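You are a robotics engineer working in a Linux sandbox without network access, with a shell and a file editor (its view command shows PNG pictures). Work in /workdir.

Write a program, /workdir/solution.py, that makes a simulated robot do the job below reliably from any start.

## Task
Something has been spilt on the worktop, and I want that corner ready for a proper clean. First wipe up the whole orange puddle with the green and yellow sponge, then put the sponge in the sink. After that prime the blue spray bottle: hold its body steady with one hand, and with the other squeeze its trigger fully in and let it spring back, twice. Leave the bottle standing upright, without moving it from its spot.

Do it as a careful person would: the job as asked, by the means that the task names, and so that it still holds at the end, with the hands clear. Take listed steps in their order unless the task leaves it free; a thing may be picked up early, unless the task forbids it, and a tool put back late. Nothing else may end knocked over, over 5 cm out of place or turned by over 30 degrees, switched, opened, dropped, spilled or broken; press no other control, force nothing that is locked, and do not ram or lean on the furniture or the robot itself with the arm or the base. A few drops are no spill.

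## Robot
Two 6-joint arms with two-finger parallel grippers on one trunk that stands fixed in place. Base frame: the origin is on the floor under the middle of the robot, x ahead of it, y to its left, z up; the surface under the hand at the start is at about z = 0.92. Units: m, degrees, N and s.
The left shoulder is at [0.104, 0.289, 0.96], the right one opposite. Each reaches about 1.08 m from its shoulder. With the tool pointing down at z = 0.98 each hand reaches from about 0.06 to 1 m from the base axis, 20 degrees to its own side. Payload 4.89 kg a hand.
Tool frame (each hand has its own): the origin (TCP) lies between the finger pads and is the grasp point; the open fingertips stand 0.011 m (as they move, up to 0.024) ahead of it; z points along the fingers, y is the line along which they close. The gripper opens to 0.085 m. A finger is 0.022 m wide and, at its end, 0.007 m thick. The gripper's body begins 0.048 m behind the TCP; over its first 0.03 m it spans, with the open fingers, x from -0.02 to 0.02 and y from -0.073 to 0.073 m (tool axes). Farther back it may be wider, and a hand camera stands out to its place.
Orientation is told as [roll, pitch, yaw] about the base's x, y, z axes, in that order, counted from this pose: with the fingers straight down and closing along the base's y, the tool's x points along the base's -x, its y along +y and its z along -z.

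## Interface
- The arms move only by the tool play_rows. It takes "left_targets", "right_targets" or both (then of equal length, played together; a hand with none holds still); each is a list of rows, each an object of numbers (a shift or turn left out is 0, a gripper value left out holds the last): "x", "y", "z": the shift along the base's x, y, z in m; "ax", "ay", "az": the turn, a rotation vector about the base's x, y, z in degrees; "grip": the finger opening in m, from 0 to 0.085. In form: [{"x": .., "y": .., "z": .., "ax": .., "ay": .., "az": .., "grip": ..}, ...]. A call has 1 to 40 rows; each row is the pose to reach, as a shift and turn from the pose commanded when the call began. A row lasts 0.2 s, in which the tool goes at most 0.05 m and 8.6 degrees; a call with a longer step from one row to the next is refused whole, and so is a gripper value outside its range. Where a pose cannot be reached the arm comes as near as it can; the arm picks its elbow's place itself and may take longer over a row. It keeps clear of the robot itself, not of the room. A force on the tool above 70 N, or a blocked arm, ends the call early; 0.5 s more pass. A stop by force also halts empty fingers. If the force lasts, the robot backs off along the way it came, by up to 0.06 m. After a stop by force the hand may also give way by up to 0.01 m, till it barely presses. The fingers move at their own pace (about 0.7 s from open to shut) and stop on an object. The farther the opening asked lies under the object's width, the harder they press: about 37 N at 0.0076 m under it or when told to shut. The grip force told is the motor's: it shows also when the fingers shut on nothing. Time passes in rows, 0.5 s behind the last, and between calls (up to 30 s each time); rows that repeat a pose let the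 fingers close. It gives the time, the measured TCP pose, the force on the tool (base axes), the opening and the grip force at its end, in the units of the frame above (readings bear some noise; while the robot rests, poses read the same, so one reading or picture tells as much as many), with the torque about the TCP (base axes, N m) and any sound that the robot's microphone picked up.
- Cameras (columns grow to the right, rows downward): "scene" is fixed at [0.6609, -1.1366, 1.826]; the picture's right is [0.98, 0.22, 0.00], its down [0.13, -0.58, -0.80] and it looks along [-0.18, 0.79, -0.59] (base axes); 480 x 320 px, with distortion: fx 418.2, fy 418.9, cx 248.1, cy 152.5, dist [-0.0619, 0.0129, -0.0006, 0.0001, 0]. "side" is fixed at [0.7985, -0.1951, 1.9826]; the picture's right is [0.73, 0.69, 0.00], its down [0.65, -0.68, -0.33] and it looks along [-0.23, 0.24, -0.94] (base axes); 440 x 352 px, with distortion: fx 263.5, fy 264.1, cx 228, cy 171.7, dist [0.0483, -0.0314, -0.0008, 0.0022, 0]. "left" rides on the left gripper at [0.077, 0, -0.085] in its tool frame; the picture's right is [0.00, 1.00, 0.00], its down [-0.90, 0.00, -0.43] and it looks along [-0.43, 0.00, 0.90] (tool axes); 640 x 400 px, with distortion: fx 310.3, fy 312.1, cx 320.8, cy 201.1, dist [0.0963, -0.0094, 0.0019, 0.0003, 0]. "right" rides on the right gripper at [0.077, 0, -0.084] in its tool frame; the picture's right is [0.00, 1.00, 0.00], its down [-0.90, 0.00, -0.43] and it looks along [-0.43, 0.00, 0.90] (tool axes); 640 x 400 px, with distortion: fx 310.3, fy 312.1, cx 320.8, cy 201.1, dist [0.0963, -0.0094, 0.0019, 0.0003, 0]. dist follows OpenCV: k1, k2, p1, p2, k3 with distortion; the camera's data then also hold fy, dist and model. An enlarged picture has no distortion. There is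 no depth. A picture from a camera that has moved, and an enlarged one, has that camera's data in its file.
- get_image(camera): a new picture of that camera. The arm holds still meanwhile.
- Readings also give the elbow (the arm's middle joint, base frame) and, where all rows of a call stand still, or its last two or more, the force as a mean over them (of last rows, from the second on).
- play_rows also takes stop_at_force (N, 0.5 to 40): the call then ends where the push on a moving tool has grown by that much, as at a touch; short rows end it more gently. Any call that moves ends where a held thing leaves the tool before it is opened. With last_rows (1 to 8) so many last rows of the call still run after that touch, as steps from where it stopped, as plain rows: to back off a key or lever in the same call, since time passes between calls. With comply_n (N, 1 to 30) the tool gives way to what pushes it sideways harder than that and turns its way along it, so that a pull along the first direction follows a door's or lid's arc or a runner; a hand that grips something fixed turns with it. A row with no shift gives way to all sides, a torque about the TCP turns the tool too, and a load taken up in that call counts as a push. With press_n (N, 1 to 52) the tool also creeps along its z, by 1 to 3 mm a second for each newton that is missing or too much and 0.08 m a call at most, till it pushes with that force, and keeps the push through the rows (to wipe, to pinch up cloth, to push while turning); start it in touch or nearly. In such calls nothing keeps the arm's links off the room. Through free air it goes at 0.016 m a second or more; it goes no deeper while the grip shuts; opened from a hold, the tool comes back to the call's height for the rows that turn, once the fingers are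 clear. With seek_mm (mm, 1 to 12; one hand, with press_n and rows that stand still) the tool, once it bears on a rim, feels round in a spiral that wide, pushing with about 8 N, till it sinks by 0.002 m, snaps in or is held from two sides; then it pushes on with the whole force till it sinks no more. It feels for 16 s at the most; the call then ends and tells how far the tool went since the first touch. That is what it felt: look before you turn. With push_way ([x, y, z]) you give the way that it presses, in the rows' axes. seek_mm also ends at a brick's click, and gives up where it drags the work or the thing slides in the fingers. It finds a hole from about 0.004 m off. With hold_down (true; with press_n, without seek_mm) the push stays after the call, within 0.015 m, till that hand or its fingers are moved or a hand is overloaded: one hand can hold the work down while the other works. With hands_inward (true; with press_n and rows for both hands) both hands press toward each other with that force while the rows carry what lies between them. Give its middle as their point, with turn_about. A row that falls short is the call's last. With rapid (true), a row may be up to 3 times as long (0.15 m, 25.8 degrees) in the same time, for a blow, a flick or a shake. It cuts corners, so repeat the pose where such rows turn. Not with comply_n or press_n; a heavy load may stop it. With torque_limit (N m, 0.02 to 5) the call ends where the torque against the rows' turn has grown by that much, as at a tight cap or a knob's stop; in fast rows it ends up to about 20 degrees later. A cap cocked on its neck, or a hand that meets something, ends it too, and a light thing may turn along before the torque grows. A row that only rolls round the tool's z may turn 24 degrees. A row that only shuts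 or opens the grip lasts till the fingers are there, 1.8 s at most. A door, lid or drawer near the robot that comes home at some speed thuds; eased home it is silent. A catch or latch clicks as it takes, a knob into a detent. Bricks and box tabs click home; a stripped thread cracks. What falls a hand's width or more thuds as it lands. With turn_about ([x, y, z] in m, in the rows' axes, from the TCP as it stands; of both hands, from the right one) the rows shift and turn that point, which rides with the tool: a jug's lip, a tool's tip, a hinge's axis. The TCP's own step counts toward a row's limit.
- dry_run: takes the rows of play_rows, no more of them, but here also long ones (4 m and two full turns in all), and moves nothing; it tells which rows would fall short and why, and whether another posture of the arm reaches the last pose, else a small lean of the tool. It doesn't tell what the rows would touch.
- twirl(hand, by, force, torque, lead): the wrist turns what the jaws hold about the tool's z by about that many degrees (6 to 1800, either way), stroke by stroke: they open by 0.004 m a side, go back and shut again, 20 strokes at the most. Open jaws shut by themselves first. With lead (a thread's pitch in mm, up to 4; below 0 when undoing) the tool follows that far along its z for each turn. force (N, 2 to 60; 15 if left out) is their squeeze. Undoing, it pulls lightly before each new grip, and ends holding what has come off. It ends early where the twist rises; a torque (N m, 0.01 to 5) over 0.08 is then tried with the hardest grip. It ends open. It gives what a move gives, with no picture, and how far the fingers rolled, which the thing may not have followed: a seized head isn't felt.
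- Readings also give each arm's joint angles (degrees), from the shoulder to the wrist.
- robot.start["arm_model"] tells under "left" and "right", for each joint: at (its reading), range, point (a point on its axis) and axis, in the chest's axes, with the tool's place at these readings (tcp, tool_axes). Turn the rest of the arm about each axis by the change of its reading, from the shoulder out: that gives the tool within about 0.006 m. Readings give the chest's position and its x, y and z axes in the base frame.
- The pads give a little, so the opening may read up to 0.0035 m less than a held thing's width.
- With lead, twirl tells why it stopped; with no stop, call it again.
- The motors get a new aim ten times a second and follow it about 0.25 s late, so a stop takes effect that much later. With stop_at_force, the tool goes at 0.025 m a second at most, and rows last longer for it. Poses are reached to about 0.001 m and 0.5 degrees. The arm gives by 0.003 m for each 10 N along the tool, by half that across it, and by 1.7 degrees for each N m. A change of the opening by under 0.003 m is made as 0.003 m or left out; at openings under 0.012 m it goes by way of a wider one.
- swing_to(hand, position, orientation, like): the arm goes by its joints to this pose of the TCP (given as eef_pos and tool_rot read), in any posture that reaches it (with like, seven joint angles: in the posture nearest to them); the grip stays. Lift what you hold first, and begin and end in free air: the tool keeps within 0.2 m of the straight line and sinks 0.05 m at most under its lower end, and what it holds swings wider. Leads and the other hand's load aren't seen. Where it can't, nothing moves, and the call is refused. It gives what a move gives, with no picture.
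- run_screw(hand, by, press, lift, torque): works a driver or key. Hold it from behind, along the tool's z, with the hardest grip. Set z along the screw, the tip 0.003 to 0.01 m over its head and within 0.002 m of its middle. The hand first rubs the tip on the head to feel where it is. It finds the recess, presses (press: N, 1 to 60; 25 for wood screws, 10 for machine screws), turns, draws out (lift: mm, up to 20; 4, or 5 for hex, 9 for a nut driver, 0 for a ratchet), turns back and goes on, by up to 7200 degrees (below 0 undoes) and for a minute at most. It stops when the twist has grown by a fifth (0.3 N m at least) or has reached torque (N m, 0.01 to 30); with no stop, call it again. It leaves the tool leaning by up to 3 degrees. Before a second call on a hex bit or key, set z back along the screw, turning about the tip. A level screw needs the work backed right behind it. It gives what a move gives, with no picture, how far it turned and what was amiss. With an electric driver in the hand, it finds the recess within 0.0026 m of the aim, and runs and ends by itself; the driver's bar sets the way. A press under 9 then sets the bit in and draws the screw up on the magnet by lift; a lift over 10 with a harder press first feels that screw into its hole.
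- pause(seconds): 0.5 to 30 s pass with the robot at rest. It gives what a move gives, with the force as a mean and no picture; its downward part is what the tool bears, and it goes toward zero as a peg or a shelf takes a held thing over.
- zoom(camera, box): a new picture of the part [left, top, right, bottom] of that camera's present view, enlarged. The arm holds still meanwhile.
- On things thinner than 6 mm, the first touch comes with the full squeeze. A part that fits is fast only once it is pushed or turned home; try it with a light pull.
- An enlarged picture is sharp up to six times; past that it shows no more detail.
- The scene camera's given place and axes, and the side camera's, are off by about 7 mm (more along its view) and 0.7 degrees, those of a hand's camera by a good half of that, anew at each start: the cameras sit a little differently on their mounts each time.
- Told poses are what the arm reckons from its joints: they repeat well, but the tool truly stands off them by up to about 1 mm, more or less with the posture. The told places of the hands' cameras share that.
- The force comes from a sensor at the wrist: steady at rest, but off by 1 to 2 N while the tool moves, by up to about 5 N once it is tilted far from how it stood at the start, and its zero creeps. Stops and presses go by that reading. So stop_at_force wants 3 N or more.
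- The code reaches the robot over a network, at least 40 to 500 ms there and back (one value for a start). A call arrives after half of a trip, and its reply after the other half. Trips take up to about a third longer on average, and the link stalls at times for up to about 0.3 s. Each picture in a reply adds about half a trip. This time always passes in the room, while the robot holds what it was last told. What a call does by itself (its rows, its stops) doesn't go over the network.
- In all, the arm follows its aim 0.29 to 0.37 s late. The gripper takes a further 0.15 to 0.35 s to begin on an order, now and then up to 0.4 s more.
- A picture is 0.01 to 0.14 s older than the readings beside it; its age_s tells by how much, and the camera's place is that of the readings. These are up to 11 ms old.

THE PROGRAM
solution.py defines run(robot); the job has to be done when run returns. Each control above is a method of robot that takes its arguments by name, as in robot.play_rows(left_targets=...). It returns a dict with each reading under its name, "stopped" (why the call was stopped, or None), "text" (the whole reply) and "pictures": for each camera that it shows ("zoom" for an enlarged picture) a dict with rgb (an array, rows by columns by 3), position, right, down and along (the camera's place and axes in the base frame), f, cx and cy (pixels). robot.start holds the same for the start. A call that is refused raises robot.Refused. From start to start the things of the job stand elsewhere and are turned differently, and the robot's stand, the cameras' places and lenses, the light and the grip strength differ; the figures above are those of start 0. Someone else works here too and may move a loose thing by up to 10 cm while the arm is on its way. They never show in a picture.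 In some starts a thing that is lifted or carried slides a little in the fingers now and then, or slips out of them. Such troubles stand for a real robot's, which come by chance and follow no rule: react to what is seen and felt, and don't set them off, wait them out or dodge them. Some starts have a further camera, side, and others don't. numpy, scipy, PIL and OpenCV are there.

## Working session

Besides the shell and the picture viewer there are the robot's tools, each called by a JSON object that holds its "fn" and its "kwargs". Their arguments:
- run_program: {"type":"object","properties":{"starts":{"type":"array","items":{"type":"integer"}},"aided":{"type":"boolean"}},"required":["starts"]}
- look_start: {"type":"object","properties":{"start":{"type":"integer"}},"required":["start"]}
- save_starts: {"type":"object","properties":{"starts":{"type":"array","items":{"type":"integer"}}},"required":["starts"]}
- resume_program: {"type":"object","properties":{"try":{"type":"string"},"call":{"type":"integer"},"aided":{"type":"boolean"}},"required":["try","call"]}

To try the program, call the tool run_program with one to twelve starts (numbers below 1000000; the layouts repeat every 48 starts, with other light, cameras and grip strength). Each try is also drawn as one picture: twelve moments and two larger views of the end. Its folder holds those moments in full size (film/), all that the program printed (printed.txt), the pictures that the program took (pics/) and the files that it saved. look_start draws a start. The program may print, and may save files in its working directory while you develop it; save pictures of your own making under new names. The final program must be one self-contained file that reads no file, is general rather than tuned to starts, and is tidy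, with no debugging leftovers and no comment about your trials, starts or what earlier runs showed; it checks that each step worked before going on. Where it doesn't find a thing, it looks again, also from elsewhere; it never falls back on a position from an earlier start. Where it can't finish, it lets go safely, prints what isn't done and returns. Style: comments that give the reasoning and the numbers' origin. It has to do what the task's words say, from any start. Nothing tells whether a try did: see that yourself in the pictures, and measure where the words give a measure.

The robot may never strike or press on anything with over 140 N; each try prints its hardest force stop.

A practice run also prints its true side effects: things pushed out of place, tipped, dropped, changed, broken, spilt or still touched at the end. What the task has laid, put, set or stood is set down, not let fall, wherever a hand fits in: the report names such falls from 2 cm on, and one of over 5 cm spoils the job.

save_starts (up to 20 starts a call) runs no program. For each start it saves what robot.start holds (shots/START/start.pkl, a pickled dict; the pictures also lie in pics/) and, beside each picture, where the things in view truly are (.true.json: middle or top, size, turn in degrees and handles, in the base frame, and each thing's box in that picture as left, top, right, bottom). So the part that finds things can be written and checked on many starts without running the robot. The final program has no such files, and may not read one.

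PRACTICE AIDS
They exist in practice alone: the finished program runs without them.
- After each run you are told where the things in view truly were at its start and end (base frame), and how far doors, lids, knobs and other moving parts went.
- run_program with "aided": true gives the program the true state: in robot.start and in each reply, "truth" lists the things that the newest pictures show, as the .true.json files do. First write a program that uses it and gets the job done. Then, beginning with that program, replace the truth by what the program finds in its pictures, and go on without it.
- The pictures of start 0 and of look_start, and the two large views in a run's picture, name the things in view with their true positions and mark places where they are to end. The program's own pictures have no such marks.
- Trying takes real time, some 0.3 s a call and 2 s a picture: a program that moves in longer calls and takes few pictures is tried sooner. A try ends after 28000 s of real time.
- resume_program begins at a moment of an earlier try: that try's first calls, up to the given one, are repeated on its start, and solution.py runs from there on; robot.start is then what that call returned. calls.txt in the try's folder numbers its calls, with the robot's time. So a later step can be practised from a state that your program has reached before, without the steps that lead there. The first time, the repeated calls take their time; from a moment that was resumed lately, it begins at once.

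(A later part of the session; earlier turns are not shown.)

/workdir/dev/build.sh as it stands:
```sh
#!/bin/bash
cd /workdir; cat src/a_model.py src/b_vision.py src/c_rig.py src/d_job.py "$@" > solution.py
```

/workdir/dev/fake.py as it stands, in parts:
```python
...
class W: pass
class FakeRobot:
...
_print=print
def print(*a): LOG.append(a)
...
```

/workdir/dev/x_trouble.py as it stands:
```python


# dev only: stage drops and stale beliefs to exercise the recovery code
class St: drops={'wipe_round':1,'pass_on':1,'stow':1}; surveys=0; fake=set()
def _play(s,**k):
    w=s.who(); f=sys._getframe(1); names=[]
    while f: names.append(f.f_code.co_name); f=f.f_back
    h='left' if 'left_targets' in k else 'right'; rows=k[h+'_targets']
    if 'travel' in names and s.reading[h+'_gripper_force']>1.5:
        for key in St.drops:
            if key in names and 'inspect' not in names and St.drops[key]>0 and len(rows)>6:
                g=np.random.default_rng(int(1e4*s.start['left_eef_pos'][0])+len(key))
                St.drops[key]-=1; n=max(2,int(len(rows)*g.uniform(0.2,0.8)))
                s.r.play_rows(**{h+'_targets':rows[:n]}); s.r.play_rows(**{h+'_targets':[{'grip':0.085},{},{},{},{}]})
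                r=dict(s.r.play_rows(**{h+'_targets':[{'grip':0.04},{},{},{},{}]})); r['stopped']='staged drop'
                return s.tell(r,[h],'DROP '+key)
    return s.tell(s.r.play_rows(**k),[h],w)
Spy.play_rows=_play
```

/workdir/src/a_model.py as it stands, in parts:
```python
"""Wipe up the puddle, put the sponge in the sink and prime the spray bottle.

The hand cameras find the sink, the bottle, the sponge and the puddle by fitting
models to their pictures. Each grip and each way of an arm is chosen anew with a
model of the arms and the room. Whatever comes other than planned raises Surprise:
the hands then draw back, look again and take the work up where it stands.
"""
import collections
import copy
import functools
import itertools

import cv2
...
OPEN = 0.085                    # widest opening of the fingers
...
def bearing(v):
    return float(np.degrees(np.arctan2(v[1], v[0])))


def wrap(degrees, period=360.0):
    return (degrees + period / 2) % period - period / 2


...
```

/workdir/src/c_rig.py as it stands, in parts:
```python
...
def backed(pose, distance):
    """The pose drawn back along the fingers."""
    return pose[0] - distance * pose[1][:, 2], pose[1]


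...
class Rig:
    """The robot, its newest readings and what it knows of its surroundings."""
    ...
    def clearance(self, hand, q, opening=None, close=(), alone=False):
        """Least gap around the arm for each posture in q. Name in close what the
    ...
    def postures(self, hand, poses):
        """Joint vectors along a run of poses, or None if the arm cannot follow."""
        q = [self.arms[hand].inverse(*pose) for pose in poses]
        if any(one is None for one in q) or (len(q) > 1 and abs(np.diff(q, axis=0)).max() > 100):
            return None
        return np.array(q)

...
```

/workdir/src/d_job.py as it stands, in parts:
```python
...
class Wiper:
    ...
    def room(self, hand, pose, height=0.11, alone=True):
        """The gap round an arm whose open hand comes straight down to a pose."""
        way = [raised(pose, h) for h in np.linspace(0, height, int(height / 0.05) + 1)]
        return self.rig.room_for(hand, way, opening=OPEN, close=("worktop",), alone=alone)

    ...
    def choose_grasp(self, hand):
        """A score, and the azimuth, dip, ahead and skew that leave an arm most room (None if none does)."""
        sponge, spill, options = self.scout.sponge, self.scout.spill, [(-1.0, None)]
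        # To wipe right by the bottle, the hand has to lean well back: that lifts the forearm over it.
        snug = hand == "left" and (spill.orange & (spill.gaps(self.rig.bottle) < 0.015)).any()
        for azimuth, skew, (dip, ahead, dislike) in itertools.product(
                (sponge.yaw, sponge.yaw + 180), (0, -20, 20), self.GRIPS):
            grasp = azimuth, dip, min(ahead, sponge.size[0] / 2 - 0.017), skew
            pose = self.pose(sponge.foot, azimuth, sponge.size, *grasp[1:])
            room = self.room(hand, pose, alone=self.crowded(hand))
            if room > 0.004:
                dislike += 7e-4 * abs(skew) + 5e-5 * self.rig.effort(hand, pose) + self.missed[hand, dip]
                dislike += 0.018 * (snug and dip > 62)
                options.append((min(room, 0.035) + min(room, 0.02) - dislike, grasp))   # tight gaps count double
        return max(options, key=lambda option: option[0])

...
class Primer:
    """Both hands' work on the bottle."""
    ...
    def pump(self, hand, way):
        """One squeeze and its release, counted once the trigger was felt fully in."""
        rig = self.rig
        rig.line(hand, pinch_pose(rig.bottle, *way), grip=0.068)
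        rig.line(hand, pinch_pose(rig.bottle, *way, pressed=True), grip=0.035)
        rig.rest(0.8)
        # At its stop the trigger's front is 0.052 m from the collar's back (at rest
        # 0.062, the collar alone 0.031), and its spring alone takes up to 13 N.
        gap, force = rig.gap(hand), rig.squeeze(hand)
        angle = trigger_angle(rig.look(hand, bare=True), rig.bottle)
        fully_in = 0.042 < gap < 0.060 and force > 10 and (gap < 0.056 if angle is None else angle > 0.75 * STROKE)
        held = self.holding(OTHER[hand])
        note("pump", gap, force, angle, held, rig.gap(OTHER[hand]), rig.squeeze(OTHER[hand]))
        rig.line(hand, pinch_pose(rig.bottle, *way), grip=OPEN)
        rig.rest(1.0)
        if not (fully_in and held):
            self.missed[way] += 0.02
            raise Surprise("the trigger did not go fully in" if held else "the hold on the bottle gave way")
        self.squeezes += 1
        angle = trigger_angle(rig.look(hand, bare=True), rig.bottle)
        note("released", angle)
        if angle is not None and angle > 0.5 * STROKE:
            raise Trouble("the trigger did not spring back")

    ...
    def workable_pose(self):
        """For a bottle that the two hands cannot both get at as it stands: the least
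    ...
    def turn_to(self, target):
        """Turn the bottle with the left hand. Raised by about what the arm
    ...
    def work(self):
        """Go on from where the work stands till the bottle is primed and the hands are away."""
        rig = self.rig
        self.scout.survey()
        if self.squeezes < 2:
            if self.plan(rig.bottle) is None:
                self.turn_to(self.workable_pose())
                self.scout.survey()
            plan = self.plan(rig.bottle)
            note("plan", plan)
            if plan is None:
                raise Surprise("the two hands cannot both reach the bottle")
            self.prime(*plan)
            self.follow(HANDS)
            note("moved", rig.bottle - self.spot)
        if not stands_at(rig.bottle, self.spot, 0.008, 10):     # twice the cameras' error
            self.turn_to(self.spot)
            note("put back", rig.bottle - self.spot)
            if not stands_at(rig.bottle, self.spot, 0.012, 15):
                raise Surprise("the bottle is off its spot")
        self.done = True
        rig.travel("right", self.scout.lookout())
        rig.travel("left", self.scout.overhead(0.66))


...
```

{"fn": "run_program", "kwargs": {"starts": [590,48026,96032,144036,192045,240003]}}

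```text
start 590: the program ran to its end; ended at 422 s after 151 calls; force stops 0; side effects: none; picture: runs/021_start590/film.png
truly, at the start (base frame, m): sponge middle [0.4, 0.181, 0.936]; sink top [0.564, -0.152, 0.736], turned -90.0 degrees; glass cleaner spray middle [0.356, 0.393, 1.055], turned 44.0 degrees; glass cleaner spray trigger middle [0.329, 0.368, 1.145], turned to -0.0 degrees (shut 0.0, open 20.0); tap spout middle [0.791, -0.196, 1.143], turned to 0.0 degrees (shut 0.0, open -70.0); tap lever middle [0.791, -0.129, 1.011], turned to -0.0 degrees (shut 0.0, open 28.0); tall beaker middle [0.794, -0.5, 0.985], turned -88.0 degrees; small tile brush middle [0.727, -0.534, 0.943], turned -80.0 degrees
truly, at the end (base frame, m): sponge middle [0.606, -0.156, 0.752]; sink top [0.564, -0.152, 0.736], turned -90.0 degrees; glass cleaner spray middle [0.355, 0.388, 1.055], turned 44.0 degrees; glass cleaner spray trigger middle [0.328, 0.363, 1.145], turned to -0.0 degrees (shut 0.0, open 20.0); tap spout middle [0.791, -0.196, 1.143], turned to 0.0 degrees (shut 0.0, open -70.0)
truly, parts that move: glass cleaner spray trigger turns from 0 (shut) to 20 (open) degrees: -0 at the start, -0 to 20 on the way, -0 at the end; tap spout turns from 0 (shut) to -70 (open) degrees: 0 at the start, 0 to 0 on the way, 0 at the end; tap lever turns from 0 (shut) to 28 (open) degrees: -0 at the start, -0 to -0 on the way, -0 at the end; deodorant can button slides from 0 (shut) to 3 (open) mm: -0 at the start, -0 to -0 on the way, -0 at the end; hand soap bottle pump slides from 0 (shut) to 13 (open) mm: -0 at the start, -0 to -0 on the way, -0 at the end; cotton bud box lid turns from 0 (shut) to 110 (open) degrees: -0 at the start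, -0 to -0 on the way, -0 at the end; air freshener can button slides from 0 (shut) to 3 (open) mm: -0 at the start, -0 to -0 on the way, -0 at the end; sink cupboard door turns from 0 (shut) to 100 (open) degrees: 0 at the start, 0 to 0 on the way, 0 at the end
All done.

start 48026: the program ran to its end; ended at 187 s after 90 calls; force stops 0; side effects: none; picture: runs/021_start48026/film.png
truly, at the start (base frame, m): sponge middle [0.362, 0.137, 0.936]; sink top [0.564, -0.252, 0.736], turned -90.0 degrees; glass cleaner spray middle [0.548, 0.192, 1.055], turned 59.0 degrees; glass cleaner spray trigger middle [0.529, 0.16, 1.145], turned to -0.0 degrees (shut 0.0, open 20.0); china duck middle [0.77, 0.061, 0.985], turned -50.0 degrees; nail brush middle [0.777, 0.052, 0.966], turned -50.0 degrees; tap lever middle [0.791, -0.229, 1.011], turned to -0.0 degrees (shut 0.0, open 28.0); hand soap bottle pump middle [0.852, 0.123, 1.084], slid to -0.0 (shut 0.0, open 0.013); tap spout middle [0.791, -0.296, 1.143], turned to 0.0 degrees (shut 0.0, open -70.0); soap bar middle [0.823, -0.071, 0.937], turned -26.0 degrees; soap saucer middle [0.826, -0.072, 0.929], turned -90.0 degrees; hand soap bottle middle [0.848, 0.128, 0.991], turned 40.0 degrees
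truly, at the end (base frame, m): sponge middle [0.558, -0.332, 0.752]; sink top [0.564, -0.252, 0.736], turned -90.0 degrees; glass cleaner spray middle [0.548, 0.192, 1.055], turned 60.0 degrees; glass cleaner spray trigger middle [0.529, 0.16, 1.145], turned to -0.0 degrees (shut 0.0, open 20.0); tap spout middle [0.791, -0.296, 1.143], turned to 0.0 degrees (shut 0.0, open -70.0)
truly, parts that move: glass cleaner spray trigger turns from 0 (shut) to 20 (open) degrees: -0 at the start, -0 to 20 on the way, -0 at the end; tap lever turns from 0 (shut) to 28 (open) degrees: -0 at the start, -0 to -0 on the way, -0 at the end; hand soap bottle pump slides from 0 (shut) to 13 (open) mm: -0 at the start, -0 to -0 on the way, -0 at the end; tap spout turns from 0 (shut) to -70 (open) degrees: 0 at the start, 0 to 0 on the way, 0 at the end; cotton bud box lid turns from 0 (shut) to 110 (open) degrees: -0 at the start, -0 to -0 on the way, -0 at the end; corner cupboard door turns from 0 (shut) to 88 (open) degrees: 0 at the start, 0 to 0 on the way, 0 at the end; deodorant can button slides from 0 (shut) to 3 (open) mm: -0 at the start, -0 to -0 on the way, -0 at the end; air freshener can button slides from 0 (shut) to 3 (open) mm: -0 at the start, -0 to -0 on the way, -0 at the end
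All done.

start 96032: the program ran to its end; ended at 199 s after 89 calls; force stops 0; side effects: none; picture: runs/021_start96032/film.png
truly, at the start (base frame, m): sponge middle [0.373, 0.147, 0.936]; sink top [0.614, -0.203, 0.736], turned -90.0 degrees; glass cleaner spray middle [0.501, 0.261, 1.055], turned 65.0 degrees; glass cleaner spray trigger middle [0.485, 0.227, 1.145], turned to -0.0 degrees (shut 0.0, open 20.0); deodorant can button middle [0.844, 0.672, 1.134], slid to -0.0 (shut 0.0, open 0.003); cotton bud box lid middle [0.768, 0.738, 0.981], turned to -0.0 degrees (shut 0.0, open 110.0); deodorant can middle [0.844, 0.672, 1.025], turned -40.0 degrees
truly, at the end (base frame, m): sponge middle [0.614, -0.281, 0.752]; sink top [0.614, -0.203, 0.736], turned -90.0 degrees; glass cleaner spray middle [0.499, 0.261, 1.055], turned 65.0 degrees; glass cleaner spray trigger middle [0.483, 0.227, 1.145], turned to -0.0 degrees (shut 0.0, open 20.0); tap spout middle [0.841, -0.246, 1.143], turned to 0.0 degrees (shut 0.0, open -70.0)
truly, parts that move: glass cleaner spray trigger turns from 0 (shut) to 20 (open) degrees: -0 at the start, -0 to 20 on the way, -0 at the end; deodorant can button slides from 0 (shut) to 3 (open) mm: -0 at the start, -0 to -0 on the way, -0 at the end; cotton bud box lid turns from 0 (shut) to 110 (open) degrees: -0 at the start, -0 to -0 on the way, -0 at the end; tap spout turns from 0 (shut) to -70 (open) degrees: 0 at the start, 0 to 0 on the way, 0 at the end; corner cupboard door turns from 0 (shut) to 88 (open) degrees: 0 at the start, 0 to 0 on the way, 0 at the end; tap lever turns from 0 (shut) to 28 (open) degrees: -0 at the start, -0 to -0 on the way, -0 at the end; hand soap bottle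 pump slides from 0 (shut) to 13 (open) mm: -0 at the start, -0 to -0 on the way, -0 at the end
All done.

start 144036: the program ran to its end; ended at 223 s after 104 calls; force stops 0; side effects: none; picture: runs/021_start144036/film.png
truly, at the start (base frame, m): sponge middle [0.5, 0.11, 0.936]; sink top [0.614, -0.203, 0.736], turned -90.0 degrees; glass cleaner spray middle [0.422, 0.277, 1.055], turned 169.0 degrees; glass cleaner spray trigger middle [0.458, 0.27, 1.145], turned to -0.0 degrees (shut 0.0, open 20.0); tap spout middle [0.841, -0.246, 1.143], turned to 0.0 degrees (shut 0.0, open -70.0); deodorant can button middle [0.844, 0.672, 1.134], slid to -0.0 (shut 0.0, open 0.003); tap lever middle [0.841, -0.179, 1.011], turned to -0.0 degrees (shut 0.0, open 28.0); cotton bud box lid middle [0.768, 0.738, 0.981], turned to -0.0 degrees (shut 0.0, open 110.0); deodorant can middle [0.844, 0.672, 1.025], turned -40.0 degrees; cotton bud box middle [0.768, 0.738, 0.948], turned -86.0 degrees
truly, at the end (base frame, m): sponge middle [0.649, -0.241, 0.752]; sink top [0.614, -0.203, 0.736], turned -90.0 degrees; glass cleaner spray middle [0.423, 0.275, 1.055], turned 167.0 degrees; glass cleaner spray trigger middle [0.459, 0.267, 1.145], turned to -0.0 degrees (shut 0.0, open 20.0); tap spout middle [0.841, -0.246, 1.143], turned to 0.0 degrees (shut 0.0, open -70.0)
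truly, parts that move: glass cleaner spray trigger turns from 0 (shut) to 20 (open) degrees: -0 at the start, -0 to 20 on the way, -0 at the end; tap spout turns from 0 (shut) to -70 (open) degrees: 0 at the start, 0 to 0 on the way, 0 at the end; deodorant can button slides from 0 (shut) to 3 (open) mm: -0 at the start, -0 to -0 on the way, -0 at the end; tap lever turns from 0 (shut) to 28 (open) degrees: -0 at the start, -0 to -0 on the way, -0 at the end; cotton bud box lid turns from 0 (shut) to 110 (open) degrees: -0 at the start, -0 to -0 on the way, -0 at the end; hand soap bottle pump slides from 0 (shut) to 13 (open) mm: -0 at the start, -0 to -0 on the way, -0 at the end; air freshener can button slides from 0 (shut) to 3 (open) mm: -0 at the start, -0 to -0 on the way, -0 at the end
All done.

start 192045: the program ran to its end; ended at 203 s after 97 calls; force stops 0; side effects: none; picture: runs/021_start192045/film.png
truly, at the start (base frame, m): sponge middle [0.469, 0.09, 0.936]; sink top [0.564, -0.203, 0.736], turned -90.0 degrees; glass cleaner spray middle [0.527, 0.486, 1.055], turned 1.0 degrees; glass cleaner spray trigger middle [0.49, 0.485, 1.145], turned to -0.0 degrees (shut 0.0, open 20.0); china duck middle [0.77, 0.111, 0.985], turned -50.0 degrees; nail brush middle [0.777, 0.101, 0.966], turned -50.0 degrees; hand soap bottle pump middle [0.852, 0.173, 1.084], slid to -0.0 (shut 0.0, open 0.013); tap lever middle [0.791, -0.179, 1.011], turned to -0.0 degrees (shut 0.0, open 28.0); soap bar middle [0.823, -0.021, 0.937], turned -26.0 degrees; soap saucer middle [0.826, -0.022, 0.929], turned -90.0 degrees; hand soap bottle middle [0.848, 0.178, 0.991], turned 40.0 degrees; tap spout middle [0.791, -0.246, 1.143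], turned to 0.0 degrees (shut 0.0, open -70.0)
truly, at the end (base frame, m): sponge middle [0.602, -0.201, 0.752]; sink top [0.564, -0.203, 0.736], turned -90.0 degrees; glass cleaner spray middle [0.527, 0.484, 1.055], turned 1.0 degrees; glass cleaner spray trigger middle [0.49, 0.484, 1.145], turned to -0.0 degrees (shut 0.0, open 20.0); tap spout middle [0.791, -0.246, 1.143], turned to 0.0 degrees (shut 0.0, open -70.0)
truly, parts that move: glass cleaner spray trigger turns from 0 (shut) to 20 (open) degrees: -0 at the start, -0 to 20 on the way, -0 at the end; hand soap bottle pump slides from 0 (shut) to 13 (open) mm: -0 at the start, -0 to -0 on the way, -0 at the end; tap lever turns from 0 (shut) to 28 (open) degrees: -0 at the start, -0 to -0 on the way, -0 at the end; tap spout turns from 0 (shut) to -70 (open) degrees: 0 at the start, 0 to 0 on the way, 0 at the end; corner cupboard door turns from 0 (shut) to 88 (open) degrees: 0 at the start, 0 to 0 on the way, 0 at the end; sink cupboard door turns from 0 (shut) to 100 (open) degrees: 0 at the start, 0 to 0 on the way, 0 at the end; deodorant can button slides from 0 (shut) to 3 (open) mm: -0 at the start, -0 to -0 on the way, -0 at the end; air freshener can button slides from 0 (shut) to 3 (open) mm: -0 at the start, -0 to -0 on the way, -0 at the end
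All done.

start 240003: the program ran to its end; ended at 212 s after 91 calls; force stops 0; side effects: none; picture: runs/021_start240003/film.png
truly, at the start (base frame, m): sponge middle [0.349, 0.14, 0.936]; sink top [0.564, -0.253, 0.736], turned -90.0 degrees; glass cleaner spray middle [0.534, 0.227, 1.055], turned 41.0 degrees; glass cleaner spray trigger middle [0.507, 0.203, 1.145], turned to -0.0 degrees (shut 0.0, open 20.0); deodorant can button middle [0.794, 0.622, 1.134], slid to -0.0 (shut 0.0, open 0.003); deodorant can middle [0.794, 0.622, 1.025], turned -40.0 degrees; cotton bud box lid middle [0.718, 0.688, 0.981], turned to -0.0 degrees (shut 0.0, open 110.0); air freshener can button middle [0.845, 0.619, 1.034], slid to -0.0 (shut 0.0, open 0.003); cotton bud box middle [0.718, 0.688, 0.948], turned -86.0 degrees; air freshener can middle [0.845, 0.619, 0.975], turned -40.0 degrees; wire basket middle [0.765, 0.678, 0.943], turned -90.0 degrees; hand soap bottle pump middle [0.852, 0.123, 1.084], slid to -0.0 (shut 0.0, open 0.013)
truly, at the end (base frame, m): sponge middle [0.605, -0.255, 0.752]; sink top [0.564, -0.253, 0.736], turned -90.0 degrees; glass cleaner spray middle [0.533, 0.227, 1.055], turned 41.0 degrees; glass cleaner spray trigger middle [0.505, 0.204, 1.145], turned to -0.0 degrees (shut 0.0, open 20.0); tap spout middle [0.791, -0.296, 1.143], turned to 0.0 degrees (shut 0.0, open -70.0)
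truly, parts that move: glass cleaner spray trigger turns from 0 (shut) to 20 (open) degrees: -0 at the start, -0 to 20 on the way, -0 at the end; deodorant can button slides from 0 (shut) to 3 (open) mm: -0 at the start, -0 to -0 on the way, -0 at the end; cotton bud box lid turns from 0 (shut) to 110 (open) degrees: -0 at the start, -0 to -0 on the way, -0 at the end; air freshener can button slides from 0 (shut) to 3 (open) mm: -0 at the start, -0 to -0 on the way, -0 at the end; hand soap bottle pump slides from 0 (shut) to 13 (open) mm: -0 at the start, -0 to -0 on the way, -0 at the end; tap spout turns from 0 (shut) to -70 (open) degrees: 0 at the start, 0 to 0 on the way, 0 at the end; tap lever turns from 0 (shut) to 28 (open) degrees: -0 at the start, -0 to -0 on the way, -0 at the end
All done.
```

```bash
cd /workdir && for d in runs/021*; do echo $d $(grep -E "^(pump|released|plan)" $d/log.txt | sed 's/True//; s/released/r/; s/pump/P/' | tr '\n' ' ' | cut -c1-330); done
```

```text
runs/021_start144036 plan ('left', (0, 60, 0.032, 0.065), (1, 20, 30)) P 0.0518 29.7 24 0.0554 30.1 r 2 P 0.0515 29.4 24 0.0554 29.4 r 2
runs/021_start192045 plan ('left', (0, 50, 0.032, 0.085), (-1, 20, 10)) P 0.0533 21.8 18 0.0556 21.6 r 0 P 0.0528 21.7 18 0.0556 21.9 r 2
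runs/021_start240003 plan ('left', (0, 24, 0.022, 0.085), (-1, 0, 40)) P 0.0517 23.5 20 0.0567 23.4 r 0 P 0.0517 23.1 20 0.0567 24.1 r 2
runs/021_start48026 plan ('left', (0, 30, 0.022, 0.085), (-1, 20, 40)) P 0.0527 30.9 20 0.056 30.4 r 0 P 0.0527 30.7 18 0.056 30.3 r 0
runs/021_start590 plan ('right', (180, 24, 0.022, 0.085), (-1, 20, 30)) P 0.0524 22.0 18 0.0561 22.0 r 0 P 0.0528 22.0 20 0.0561 21.9 r 2
runs/021_start96032 plan ('left', (0, 30, 0.022, 0.085), (-1, 20, 30)) P 0.0528 42.7 22 0.0559 42.9 r 4 P 0.0528 42.9 20 0.0559 42.9 r 2
```

```bash
cd /workdir/dev && export OMP_NUM_THREADS=1; cat > t36.py <<'E'
import sys; sys.argv=sys.argv[:1]
exec(open('fake.py').read().split("if __name__")[0])
for n in (2,31):
    R=W.R=FakeRobot(n); rig=Rig(R); rig.sink=R.sink; rig.bottle=R.bottle.copy(); P=Primer(rig,None); arm=rig.arms['right']
    _print(n,'base',arm.base.round(3),'bottle',R.bottle.round(3),'dist %.3f'%np.linalg.norm(arm.base[:2]-R.bottle[:2]),'bearing %.0f'%bearing(R.bottle[:2]-arm.base[:2]))
    for turn in range(-90,91,15):
        b=R.bottle+(0,0,turn); rig.bottle=b; out=[]
        for name,ways,f in (('hold',[(e,d,dp,h) for e in (0,180) for d in (5,10,17,24,30,40) for dp in (0.022,0.032,0.042) for h in (0.065,0.085,0.10)],hold_pose),('pinch',[w for w,_ in P.PINCHES],pinch_pose)):
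            best=(-1,None); k=0
            for w in ways:
                p=f(b,*w)
                for flip in (1,-1):
                    pp=(p[0],p[1]*[flip,flip,1]); q=rig.postures('right',[backed(pp,d) for d in (0,0.04,0.12)])
                    if q is not None:
                        k+=1; r=rig.clearance('right',q,OPEN,close=('bottle',),alone=True).min()
                        if r>best[0]: best=(round(float(r),3),w,flip,int(q[0][2]))
            if k: out.append('%s n%d %s'%(name,k,best))
        if out: _print('  ',turn,*out)
E
python3 t36.py
```

```text
2 base [ 0.06 -0.42  0.96] bottle [  0.691   0.534 176.   ] dist 1.144 bearing 57
31 base [ 0.06 -0.42  0.96] bottle [   0.738    0.463 -161.   ] dist 1.113 bearing 52
   30 hold n22 (0.056, (180, 30, 0.042, 0.1), 1, 17)
   45 hold n20 (0.056, (180, 30, 0.042, 0.1), 1, 14)
```

```bash
cd /workdir && python3 - <<'E'
p='src/d_job.py'; s=open(p).read()
s=s.replace("""                self.turn_to(self.workable_pose())
""","""                target = self.workable_pose()
                print(f"For both hands to reach it, the bottle is turned by {abs(wrap(target[2] - rig.bottle[2])):.0f} "
                      f"degrees and shifted by {np.linalg.norm(target[:2] - rig.bottle[:2]):.2f} m, to be put back.")
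                self.turn_to(target)
""")
open(p,'w').write(s)
E
bash dev/build.sh dev/x_log.py dev/x_trouble.py
```

```text
(no output)
```

{"fn": "run_program", "kwargs": {"starts": [121,141,103,117], "aided": true}}

```text
start 121: the program ran to its end; ended at 403 s after 167 calls; force stops 0; side effects: sponge tipped; picture: runs/022_start121/film.png
truly, at the start (base frame, m): sponge middle [0.634, 0.094, 0.936]; sink top [0.664, -0.202, 0.736], turned -90.0 degrees; glass cleaner spray middle [0.588, 0.214, 1.055], turned 153.0 degrees; glass cleaner spray trigger middle [0.621, 0.197, 1.145], turned to -0.0 degrees (shut 0.0, open 20.0)
truly, at the end (base frame, m): sponge middle [0.661, -0.202, 0.752]; sink top [0.664, -0.202, 0.736], turned -90.0 degrees; glass cleaner spray middle [0.589, 0.214, 1.055], turned 153.0 degrees; glass cleaner spray trigger middle [0.622, 0.197, 1.145], turned to -0.0 degrees (shut 0.0, open 20.0); tap spout middle [0.891, -0.246, 1.143], turned to 0.0 degrees (shut 0.0, open -70.0)
truly, parts that move: glass cleaner spray trigger turns from 0 (shut) to 20 (open) degrees: -0 at the start, -0 to 20 on the way, -0 at the end; tap spout turns from 0 (shut) to -70 (open) degrees: 0 at the start, 0 to 0 on the way, 0 at the end; hand soap bottle pump slides from 0 (shut) to 13 (open) mm: -0 at the start, -0 to -0 on the way, -0 at the end; tap lever turns from 0 (shut) to 28 (open) degrees: -0 at the start, -0 to -0 on the way, -0 at the end; sink cupboard door turns from 0 (shut) to 100 (open) degrees: 0 at the start, 0 to 0 on the way, 0 at the end; corner cupboard door turns from 0 (shut) to 88 (open) degrees: 0 at the start, 0 to 0 on the way, 0 at the end; cotton bud box lid turns from 0 (shut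) to 110 (open) degrees: -0 at the start, -0 to -0 on the way, -0 at the end; deodorant can button slides from 0 (shut) to 3 (open) mm: -0 at the start, -0 to -0 on the way, -0 at the end
Looking again: the right hand was stopped: staged drop.
Looking again: the left hand was stopped: staged drop.
Looking again: the left hand was stopped: staged drop.
All done.

start 141: the program ran to its end; ended at 280 s after 145 calls; force stops 0; side effects: none; picture: runs/022_start141/film.png
truly, at the start (base frame, m): sponge middle [0.469, 0.09, 0.936]; sink top [0.564, -0.203, 0.736], turned -90.0 degrees; glass cleaner spray middle [0.527, 0.486, 1.055], turned 1.0 degrees; glass cleaner spray trigger middle [0.49, 0.485, 1.145], turned to -0.0 degrees (shut 0.0, open 20.0); china duck middle [0.77, 0.111, 0.985], turned -50.0 degrees; nail brush middle [0.777, 0.101, 0.966], turned -50.0 degrees; hand soap bottle pump middle [0.852, 0.173, 1.084], slid to -0.0 (shut 0.0, open 0.013); tap lever middle [0.791, -0.179, 1.011], turned to -0.0 degrees (shut 0.0, open 28.0); tap spout middle [0.791, -0.246, 1.143], turned to 0.0 degrees (shut 0.0, open -70.0); soap bar middle [0.823, -0.021, 0.937], turned -26.0 degrees; soap saucer middle [0.826, -0.022, 0.929], turned -90.0 degrees
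truly, at the end (base frame, m): sponge middle [0.564, -0.211, 0.752]; sink top [0.564, -0.203, 0.736], turned -90.0 degrees; glass cleaner spray middle [0.526, 0.484, 1.055], turned 0.0 degrees; glass cleaner spray trigger middle [0.489, 0.484, 1.145], turned to -0.0 degrees (shut 0.0, open 20.0); tap spout middle [0.791, -0.246, 1.143], turned to 0.0 degrees (shut 0.0, open -70.0)
truly, parts that move: glass cleaner spray trigger turns from 0 (shut) to 20 (open) degrees: -0 at the start, -0 to 20 on the way, -0 at the end; hand soap bottle pump slides from 0 (shut) to 13 (open) mm: -0 at the start, -0 to -0 on the way, -0 at the end; tap lever turns from 0 (shut) to 28 (open) degrees: -0 at the start, -0 to -0 on the way, -0 at the end; tap spout turns from 0 (shut) to -70 (open) degrees: 0 at the start, 0 to 0 on the way, 0 at the end; deodorant can button slides from 0 (shut) to 3 (open) mm: -0 at the start, -0 to -0 on the way, -0 at the end; air freshener can button slides from 0 (shut) to 3 (open) mm: -0 at the start, -0 to -0 on the way, -0 at the end; cotton bud box lid turns from 0 (shut) to 110 (open) degrees: -0 at the start, -0 to -0 on the way, -0 at the end
Looking again: the left hand was stopped: staged drop.
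Looking again: the left hand was stopped: staged drop.
All done.

start 103: the program ran to its end; ended at 399 s after 167 calls; force stops 0; side effects: none; picture: runs/022_start103/film.png
truly, at the start (base frame, m): sponge middle [0.541, 0.134, 0.936]; sink top [0.614, -0.203, 0.736], turned -90.0 degrees; glass cleaner spray middle [0.402, 0.098, 1.055], turned -49.0 degrees; glass cleaner spray trigger middle [0.378, 0.125, 1.145], turned to -0.0 degrees (shut 0.0, open 20.0); tap spout middle [0.841, -0.246, 1.143], turned to 0.0 degrees (shut 0.0, open -70.0); tap lever middle [0.841, -0.179, 1.011], turned to -0.0 degrees (shut 0.0, open 28.0)
truly, at the end (base frame, m): sponge middle [0.609, -0.202, 0.752]; sink top [0.614, -0.203, 0.736], turned -90.0 degrees; glass cleaner spray middle [0.4, 0.098, 1.055], turned -49.0 degrees; glass cleaner spray trigger middle [0.376, 0.126, 1.145], turned to -0.0 degrees (shut 0.0, open 20.0); tap spout middle [0.841, -0.246, 1.143], turned to 0.0 degrees (shut 0.0, open -70.0)
truly, parts that move: glass cleaner spray trigger turns from 0 (shut) to 20 (open) degrees: -0 at the start, -0 to 20 on the way, -0 at the end; tap spout turns from 0 (shut) to -70 (open) degrees: 0 at the start, 0 to 0 on the way, 0 at the end; tap lever turns from 0 (shut) to 28 (open) degrees: -0 at the start, -0 to -0 on the way, -0 at the end; hand soap bottle pump slides from 0 (shut) to 13 (open) mm: -0 at the start, -0 to -0 on the way, -0 at the end; corner cupboard door turns from 0 (shut) to 88 (open) degrees: 0 at the start, 0 to 0 on the way, 0 at the end; cotton bud box lid turns from 0 (shut) to 110 (open) degrees: -0 at the start, -0 to -0 on the way, -0 at the end; deodorant can button slides from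 0 (shut) to 3 (open) mm: -0 at the start, -0 to -0 on the way, -0 at the end; air freshener can button slides from 0 (shut) to 3 (open) mm: -0 at the start, -0 to -0 on the way, -0 at the end
Looking again: the left hand was stopped: staged drop.
Looking again: the left hand was stopped: staged drop.
Looking again: the right hand was stopped: staged drop.
All done.

start 117: the program ran to its end; ended at 375 s after 182 calls; force stops 0; side effects: none; picture: runs/022_start117/film.png
truly, at the start (base frame, m): sponge middle [0.478, 0.069, 0.936]; sink top [0.614, -0.253, 0.736], turned -90.0 degrees; glass cleaner spray middle [0.396, 0.227, 1.055], turned 47.0 degrees; glass cleaner spray trigger middle [0.371, 0.2, 1.145], turned to -0.0 degrees (shut 0.0, open 20.0); deodorant can button middle [0.844, 0.622, 1.134], slid to -0.0 (shut 0.0, open 0.003)
truly, at the end (base frame, m): sponge middle [0.618, -0.251, 0.752]; sink top [0.614, -0.253, 0.736], turned -90.0 degrees; glass cleaner spray middle [0.398, 0.223, 1.055], turned 46.0 degrees; glass cleaner spray trigger middle [0.373, 0.197, 1.145], turned to -0.0 degrees (shut 0.0, open 20.0); tap spout middle [0.841, -0.296, 1.143], turned to 0.0 degrees (shut 0.0, open -70.0)
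truly, parts that move: glass cleaner spray trigger turns from 0 (shut) to 20 (open) degrees: -0 at the start, -0 to 20 on the way, -0 at the end; deodorant can button slides from 0 (shut) to 3 (open) mm: -0 at the start, -0 to -0 on the way, -0 at the end; tap spout turns from 0 (shut) to -70 (open) degrees: 0 at the start, 0 to 0 on the way, 0 at the end; hand soap bottle pump slides from 0 (shut) to 13 (open) mm: -0 at the start, -0 to -0 on the way, -0 at the end; cotton bud box lid turns from 0 (shut) to 110 (open) degrees: -0 at the start, -0 to -0 on the way, -0 at the end; air freshener can button slides from 0 (shut) to 3 (open) mm: -0 at the start, -0 to -0 on the way, -0 at the end; tap lever turns from 0 (shut) to 28 (open) degrees: -0 at the start, -0 to -0 on the way, -0 at the end
Looking again: the right hand was stopped: staged drop.
Looking again: the left hand was stopped: staged drop.
Looking again: the right hand was stopped: staged drop.
All done.
```

```bash
cd /workdir && grep -E "DROP|find_sponge|spill" runs/022_start121/log.txt | cut -c1-125 | awk '!/find_sponge/||c++%3==0' | head -16; for d in runs/01[89]* runs/02[01]*; do echo -n "$(grep -c 'pic.*left look<come_down\|pic.*right look<come_down' $d/log.txt)/$(grep -c 'grip<take' $d/log.txt) "; done; echo; cat runs/01[89]*/printed.txt runs/02[01]*/printed.txt | sort | uniq -c
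```

```text
        find_sponge ([0.636, 0.0935, 0.92], -71, [0.09, 0.06, 0.032])
        spill mm2 6796 site 14444 unseen 0
        find_sponge ([0.634, 0.092, 0.92], -72, [0.09, 0.06, 0.032])
  52.8 DROP pass_on right [0.6537, 0.0247, 1.0057] [0.3, -15.5, 109.2] F [0.6, 0.1, -0.8] gap 0.04 0.1 staged drop
        spill mm2 6888 site 14548 unseen 0
        find_sponge ([0.6335, -0.052, 0.736], -80, [0.09, 0.06, 0.032])
 112.9 DROP wipe_round left [0.5669, -0.0847, 0.9533] [0.2, -13.7, 97.9] F [0.7, 0.3, 0.9] gap 0.0396 0.1 staged drop
        spill mm2 6912 site 14596 unseen 0
        find_sponge ([0.564, -0.0925, 0.736], -84, [0.09, 0.06, 0.032])
        spill mm2 0 site 14596 unseen 2700
        spill mm2 0 site 14596 unseen 4
 247.9 DROP stow left [0.4647, 0.2015, 1.1082] [-2.3, -10.5, 1.4] F [-0.5, 0.0, -0.4] gap 0.0404 0.1 staged drop
        find_sponge ([0.445, 0.1915, 0.92], 2, [0.09, 0.06, 0.032])
        find_sponge ([0.4425, 0.191, 0.92], 2, [0.09, 0.06, 0.032])
3/1 9/3 3/1 3/1 3/1 3/1 6/2 6/2 6/2 3/1 3/1 3/1 6/2 6/2 3/1 3/1 3/1 6/2 6/2 3/1 6/2 3/1 3/1 3/1 6/2 3/1 
     26 All done.
      3 Looking again: the trigger did not go fully in.
```

```bash
cd /workdir && cp -r src dev/src_with_notes && python3 - <<'E'
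import re
p='src/d_job.py'; s=open(p).read()
s=re.sub(r'\n *note\(.*\)(?=\n)','',s)
s=s.replace("""        snug = hand == "left" and (spill.orange""","""        snug = hand == "left" and (spill.orange""")
open(p,'w').write(s)
p='src/a_model.py'; s=open(p).read()
old=s[:s.index('import collections')]
s=s.replace(old,'''"""Wipe up the puddle, put the sponge in the sink and prime the spray bottle.

The hand cameras find the sink, the bottle, the sponge and the puddle by fitting
models to their pictures. Each grip and each way of an arm is chosen anew with a
model of the arms and the room. The left hand wipes till no orange shows, and the
hand with room for it lays the sponge on the sink's floor. Then one hand holds the
bottle's body while the other pinches trigger and collar together, twice. Only a
bottle that the two hands cannot both reach is turned or drawn a little nearer for
that, and then put back. Whatever comes other than planned raises Surprise: the
hands then draw back, look again and take the work up where it stands.
"""
''')
open(p,'w').write(s)
E
bash dev/build.sh; grep -n "note(\|pickle\|open(" solution.py; awk 'length>120{print FILENAME":"FNR": "length}' solution.py; python3 -m pyflakes solution.py 2>&1 | head; python3 - <<'E'
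import ast,re
s=open('/workdir/solution.py').read(); t=ast.parse(s)
names=[n.name for n in ast.walk(t) if isinstance(n,(ast.FunctionDef,ast.ClassDef))]+[x.id for n in ast.walk(t) if isinstance(n,ast.Assign) for x in ast.walk(n) if isinstance(x,ast.Name) and isinstance(x.ctx,ast.Store)]
print('unused:',[n for n in set(names) if len(re.findall(r'\b%s\b'%n,s))<2]); print(len(s.splitlines()),'lines')
E
grep -n -i -E "#.*(start [0-9]|trial|earlier run|layout|tried|debug)" solution.py; sed -n '/^class Primer/,/def reachable/p' solution.py; sed -n '/    def pump/,/def withdraw/p' solution.py
```

```text
python3.13: No module named pyflakes
unused: ['__call__']
1598 lines
class Primer:
    """Both hands' work on the bottle."""
    STANDOFF = 0.12     # where a hand waits and looks: its fingertips are 0.06 m or more from the bottle
    # Ways to hold and to pinch, each with what it is liked less than the best, in m of gap.
    HOLDS = [((end, dip, depth, height), 1.2 * (depth - 0.022) + 1e-4 * abs(dip - 30) + 0.5 * (0.085 - height))
             for end in (0, 180) for dip in (24, 30, 40, 50, 60) for depth in (0.022, 0.032, 0.042)
             for height in (0.085, 0.065, 0.045)]
    # A steep hand from the rear would pass under the trigger's end.
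    PINCHES = [((side, skew, dip), 6e-4 * abs(skew) + 2e-4 * abs(dip - 20))
               for side in (-1, 1) for skew in (0, -10, 10, 20) for dip in (10, 20, 30, 40) if dip - skew <= 40]

    def __init__(self, rig, scout):
        self.rig, self.scout = rig, scout
        self.close = []     # the hands at the bottle, in the order of their coming
        self.squeezes = 0
        self.missed = collections.Counter()     # a pinch that has failed is liked less
        self.spot = None    # the bottle's pose when a hand first took hold of it
        self.done = False

    def reachable(self, hand, bottle, ways, pose_of):
    def pump(self, hand, way):
        """One squeeze and its release, counted once the trigger was felt fully in."""
        rig = self.rig
        rig.line(hand, pinch_pose(rig.bottle, *way), grip=0.068)
        rig.line(hand, pinch_pose(rig.bottle, *way, pressed=True), grip=0.035)
        rig.rest(0.8)
        # At its stop the trigger's front is 0.052 m from the collar's back (at rest
        # 0.062, the collar alone 0.031), and its spring alone takes up to 13 N.
        gap, force = rig.gap(hand), rig.squeeze(hand)
        angle = trigger_angle(rig.look(hand, bare=True), rig.bottle)
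        fully_in = 0.042 < gap < 0.060 and force > 10 and (gap < 0.056 if angle is None else angle > 0.75 * STROKE)
        held = self.holding(OTHER[hand])
        rig.line(hand, pinch_pose(rig.bottle, *way), grip=OPEN)
        rig.rest(1.0)
        if not (fully_in and held):
            self.missed[way] += 0.02
            raise Surprise("the trigger did not go fully in" if held else "the hold on the bottle gave way")
        self.squeezes += 1
        angle = trigger_angle(rig.look(hand, bare=True), rig.bottle)
        if angle is not None and angle > 0.5 * STROKE:
            raise Trouble("the trigger did not spring back")

    def withdraw(self):
```

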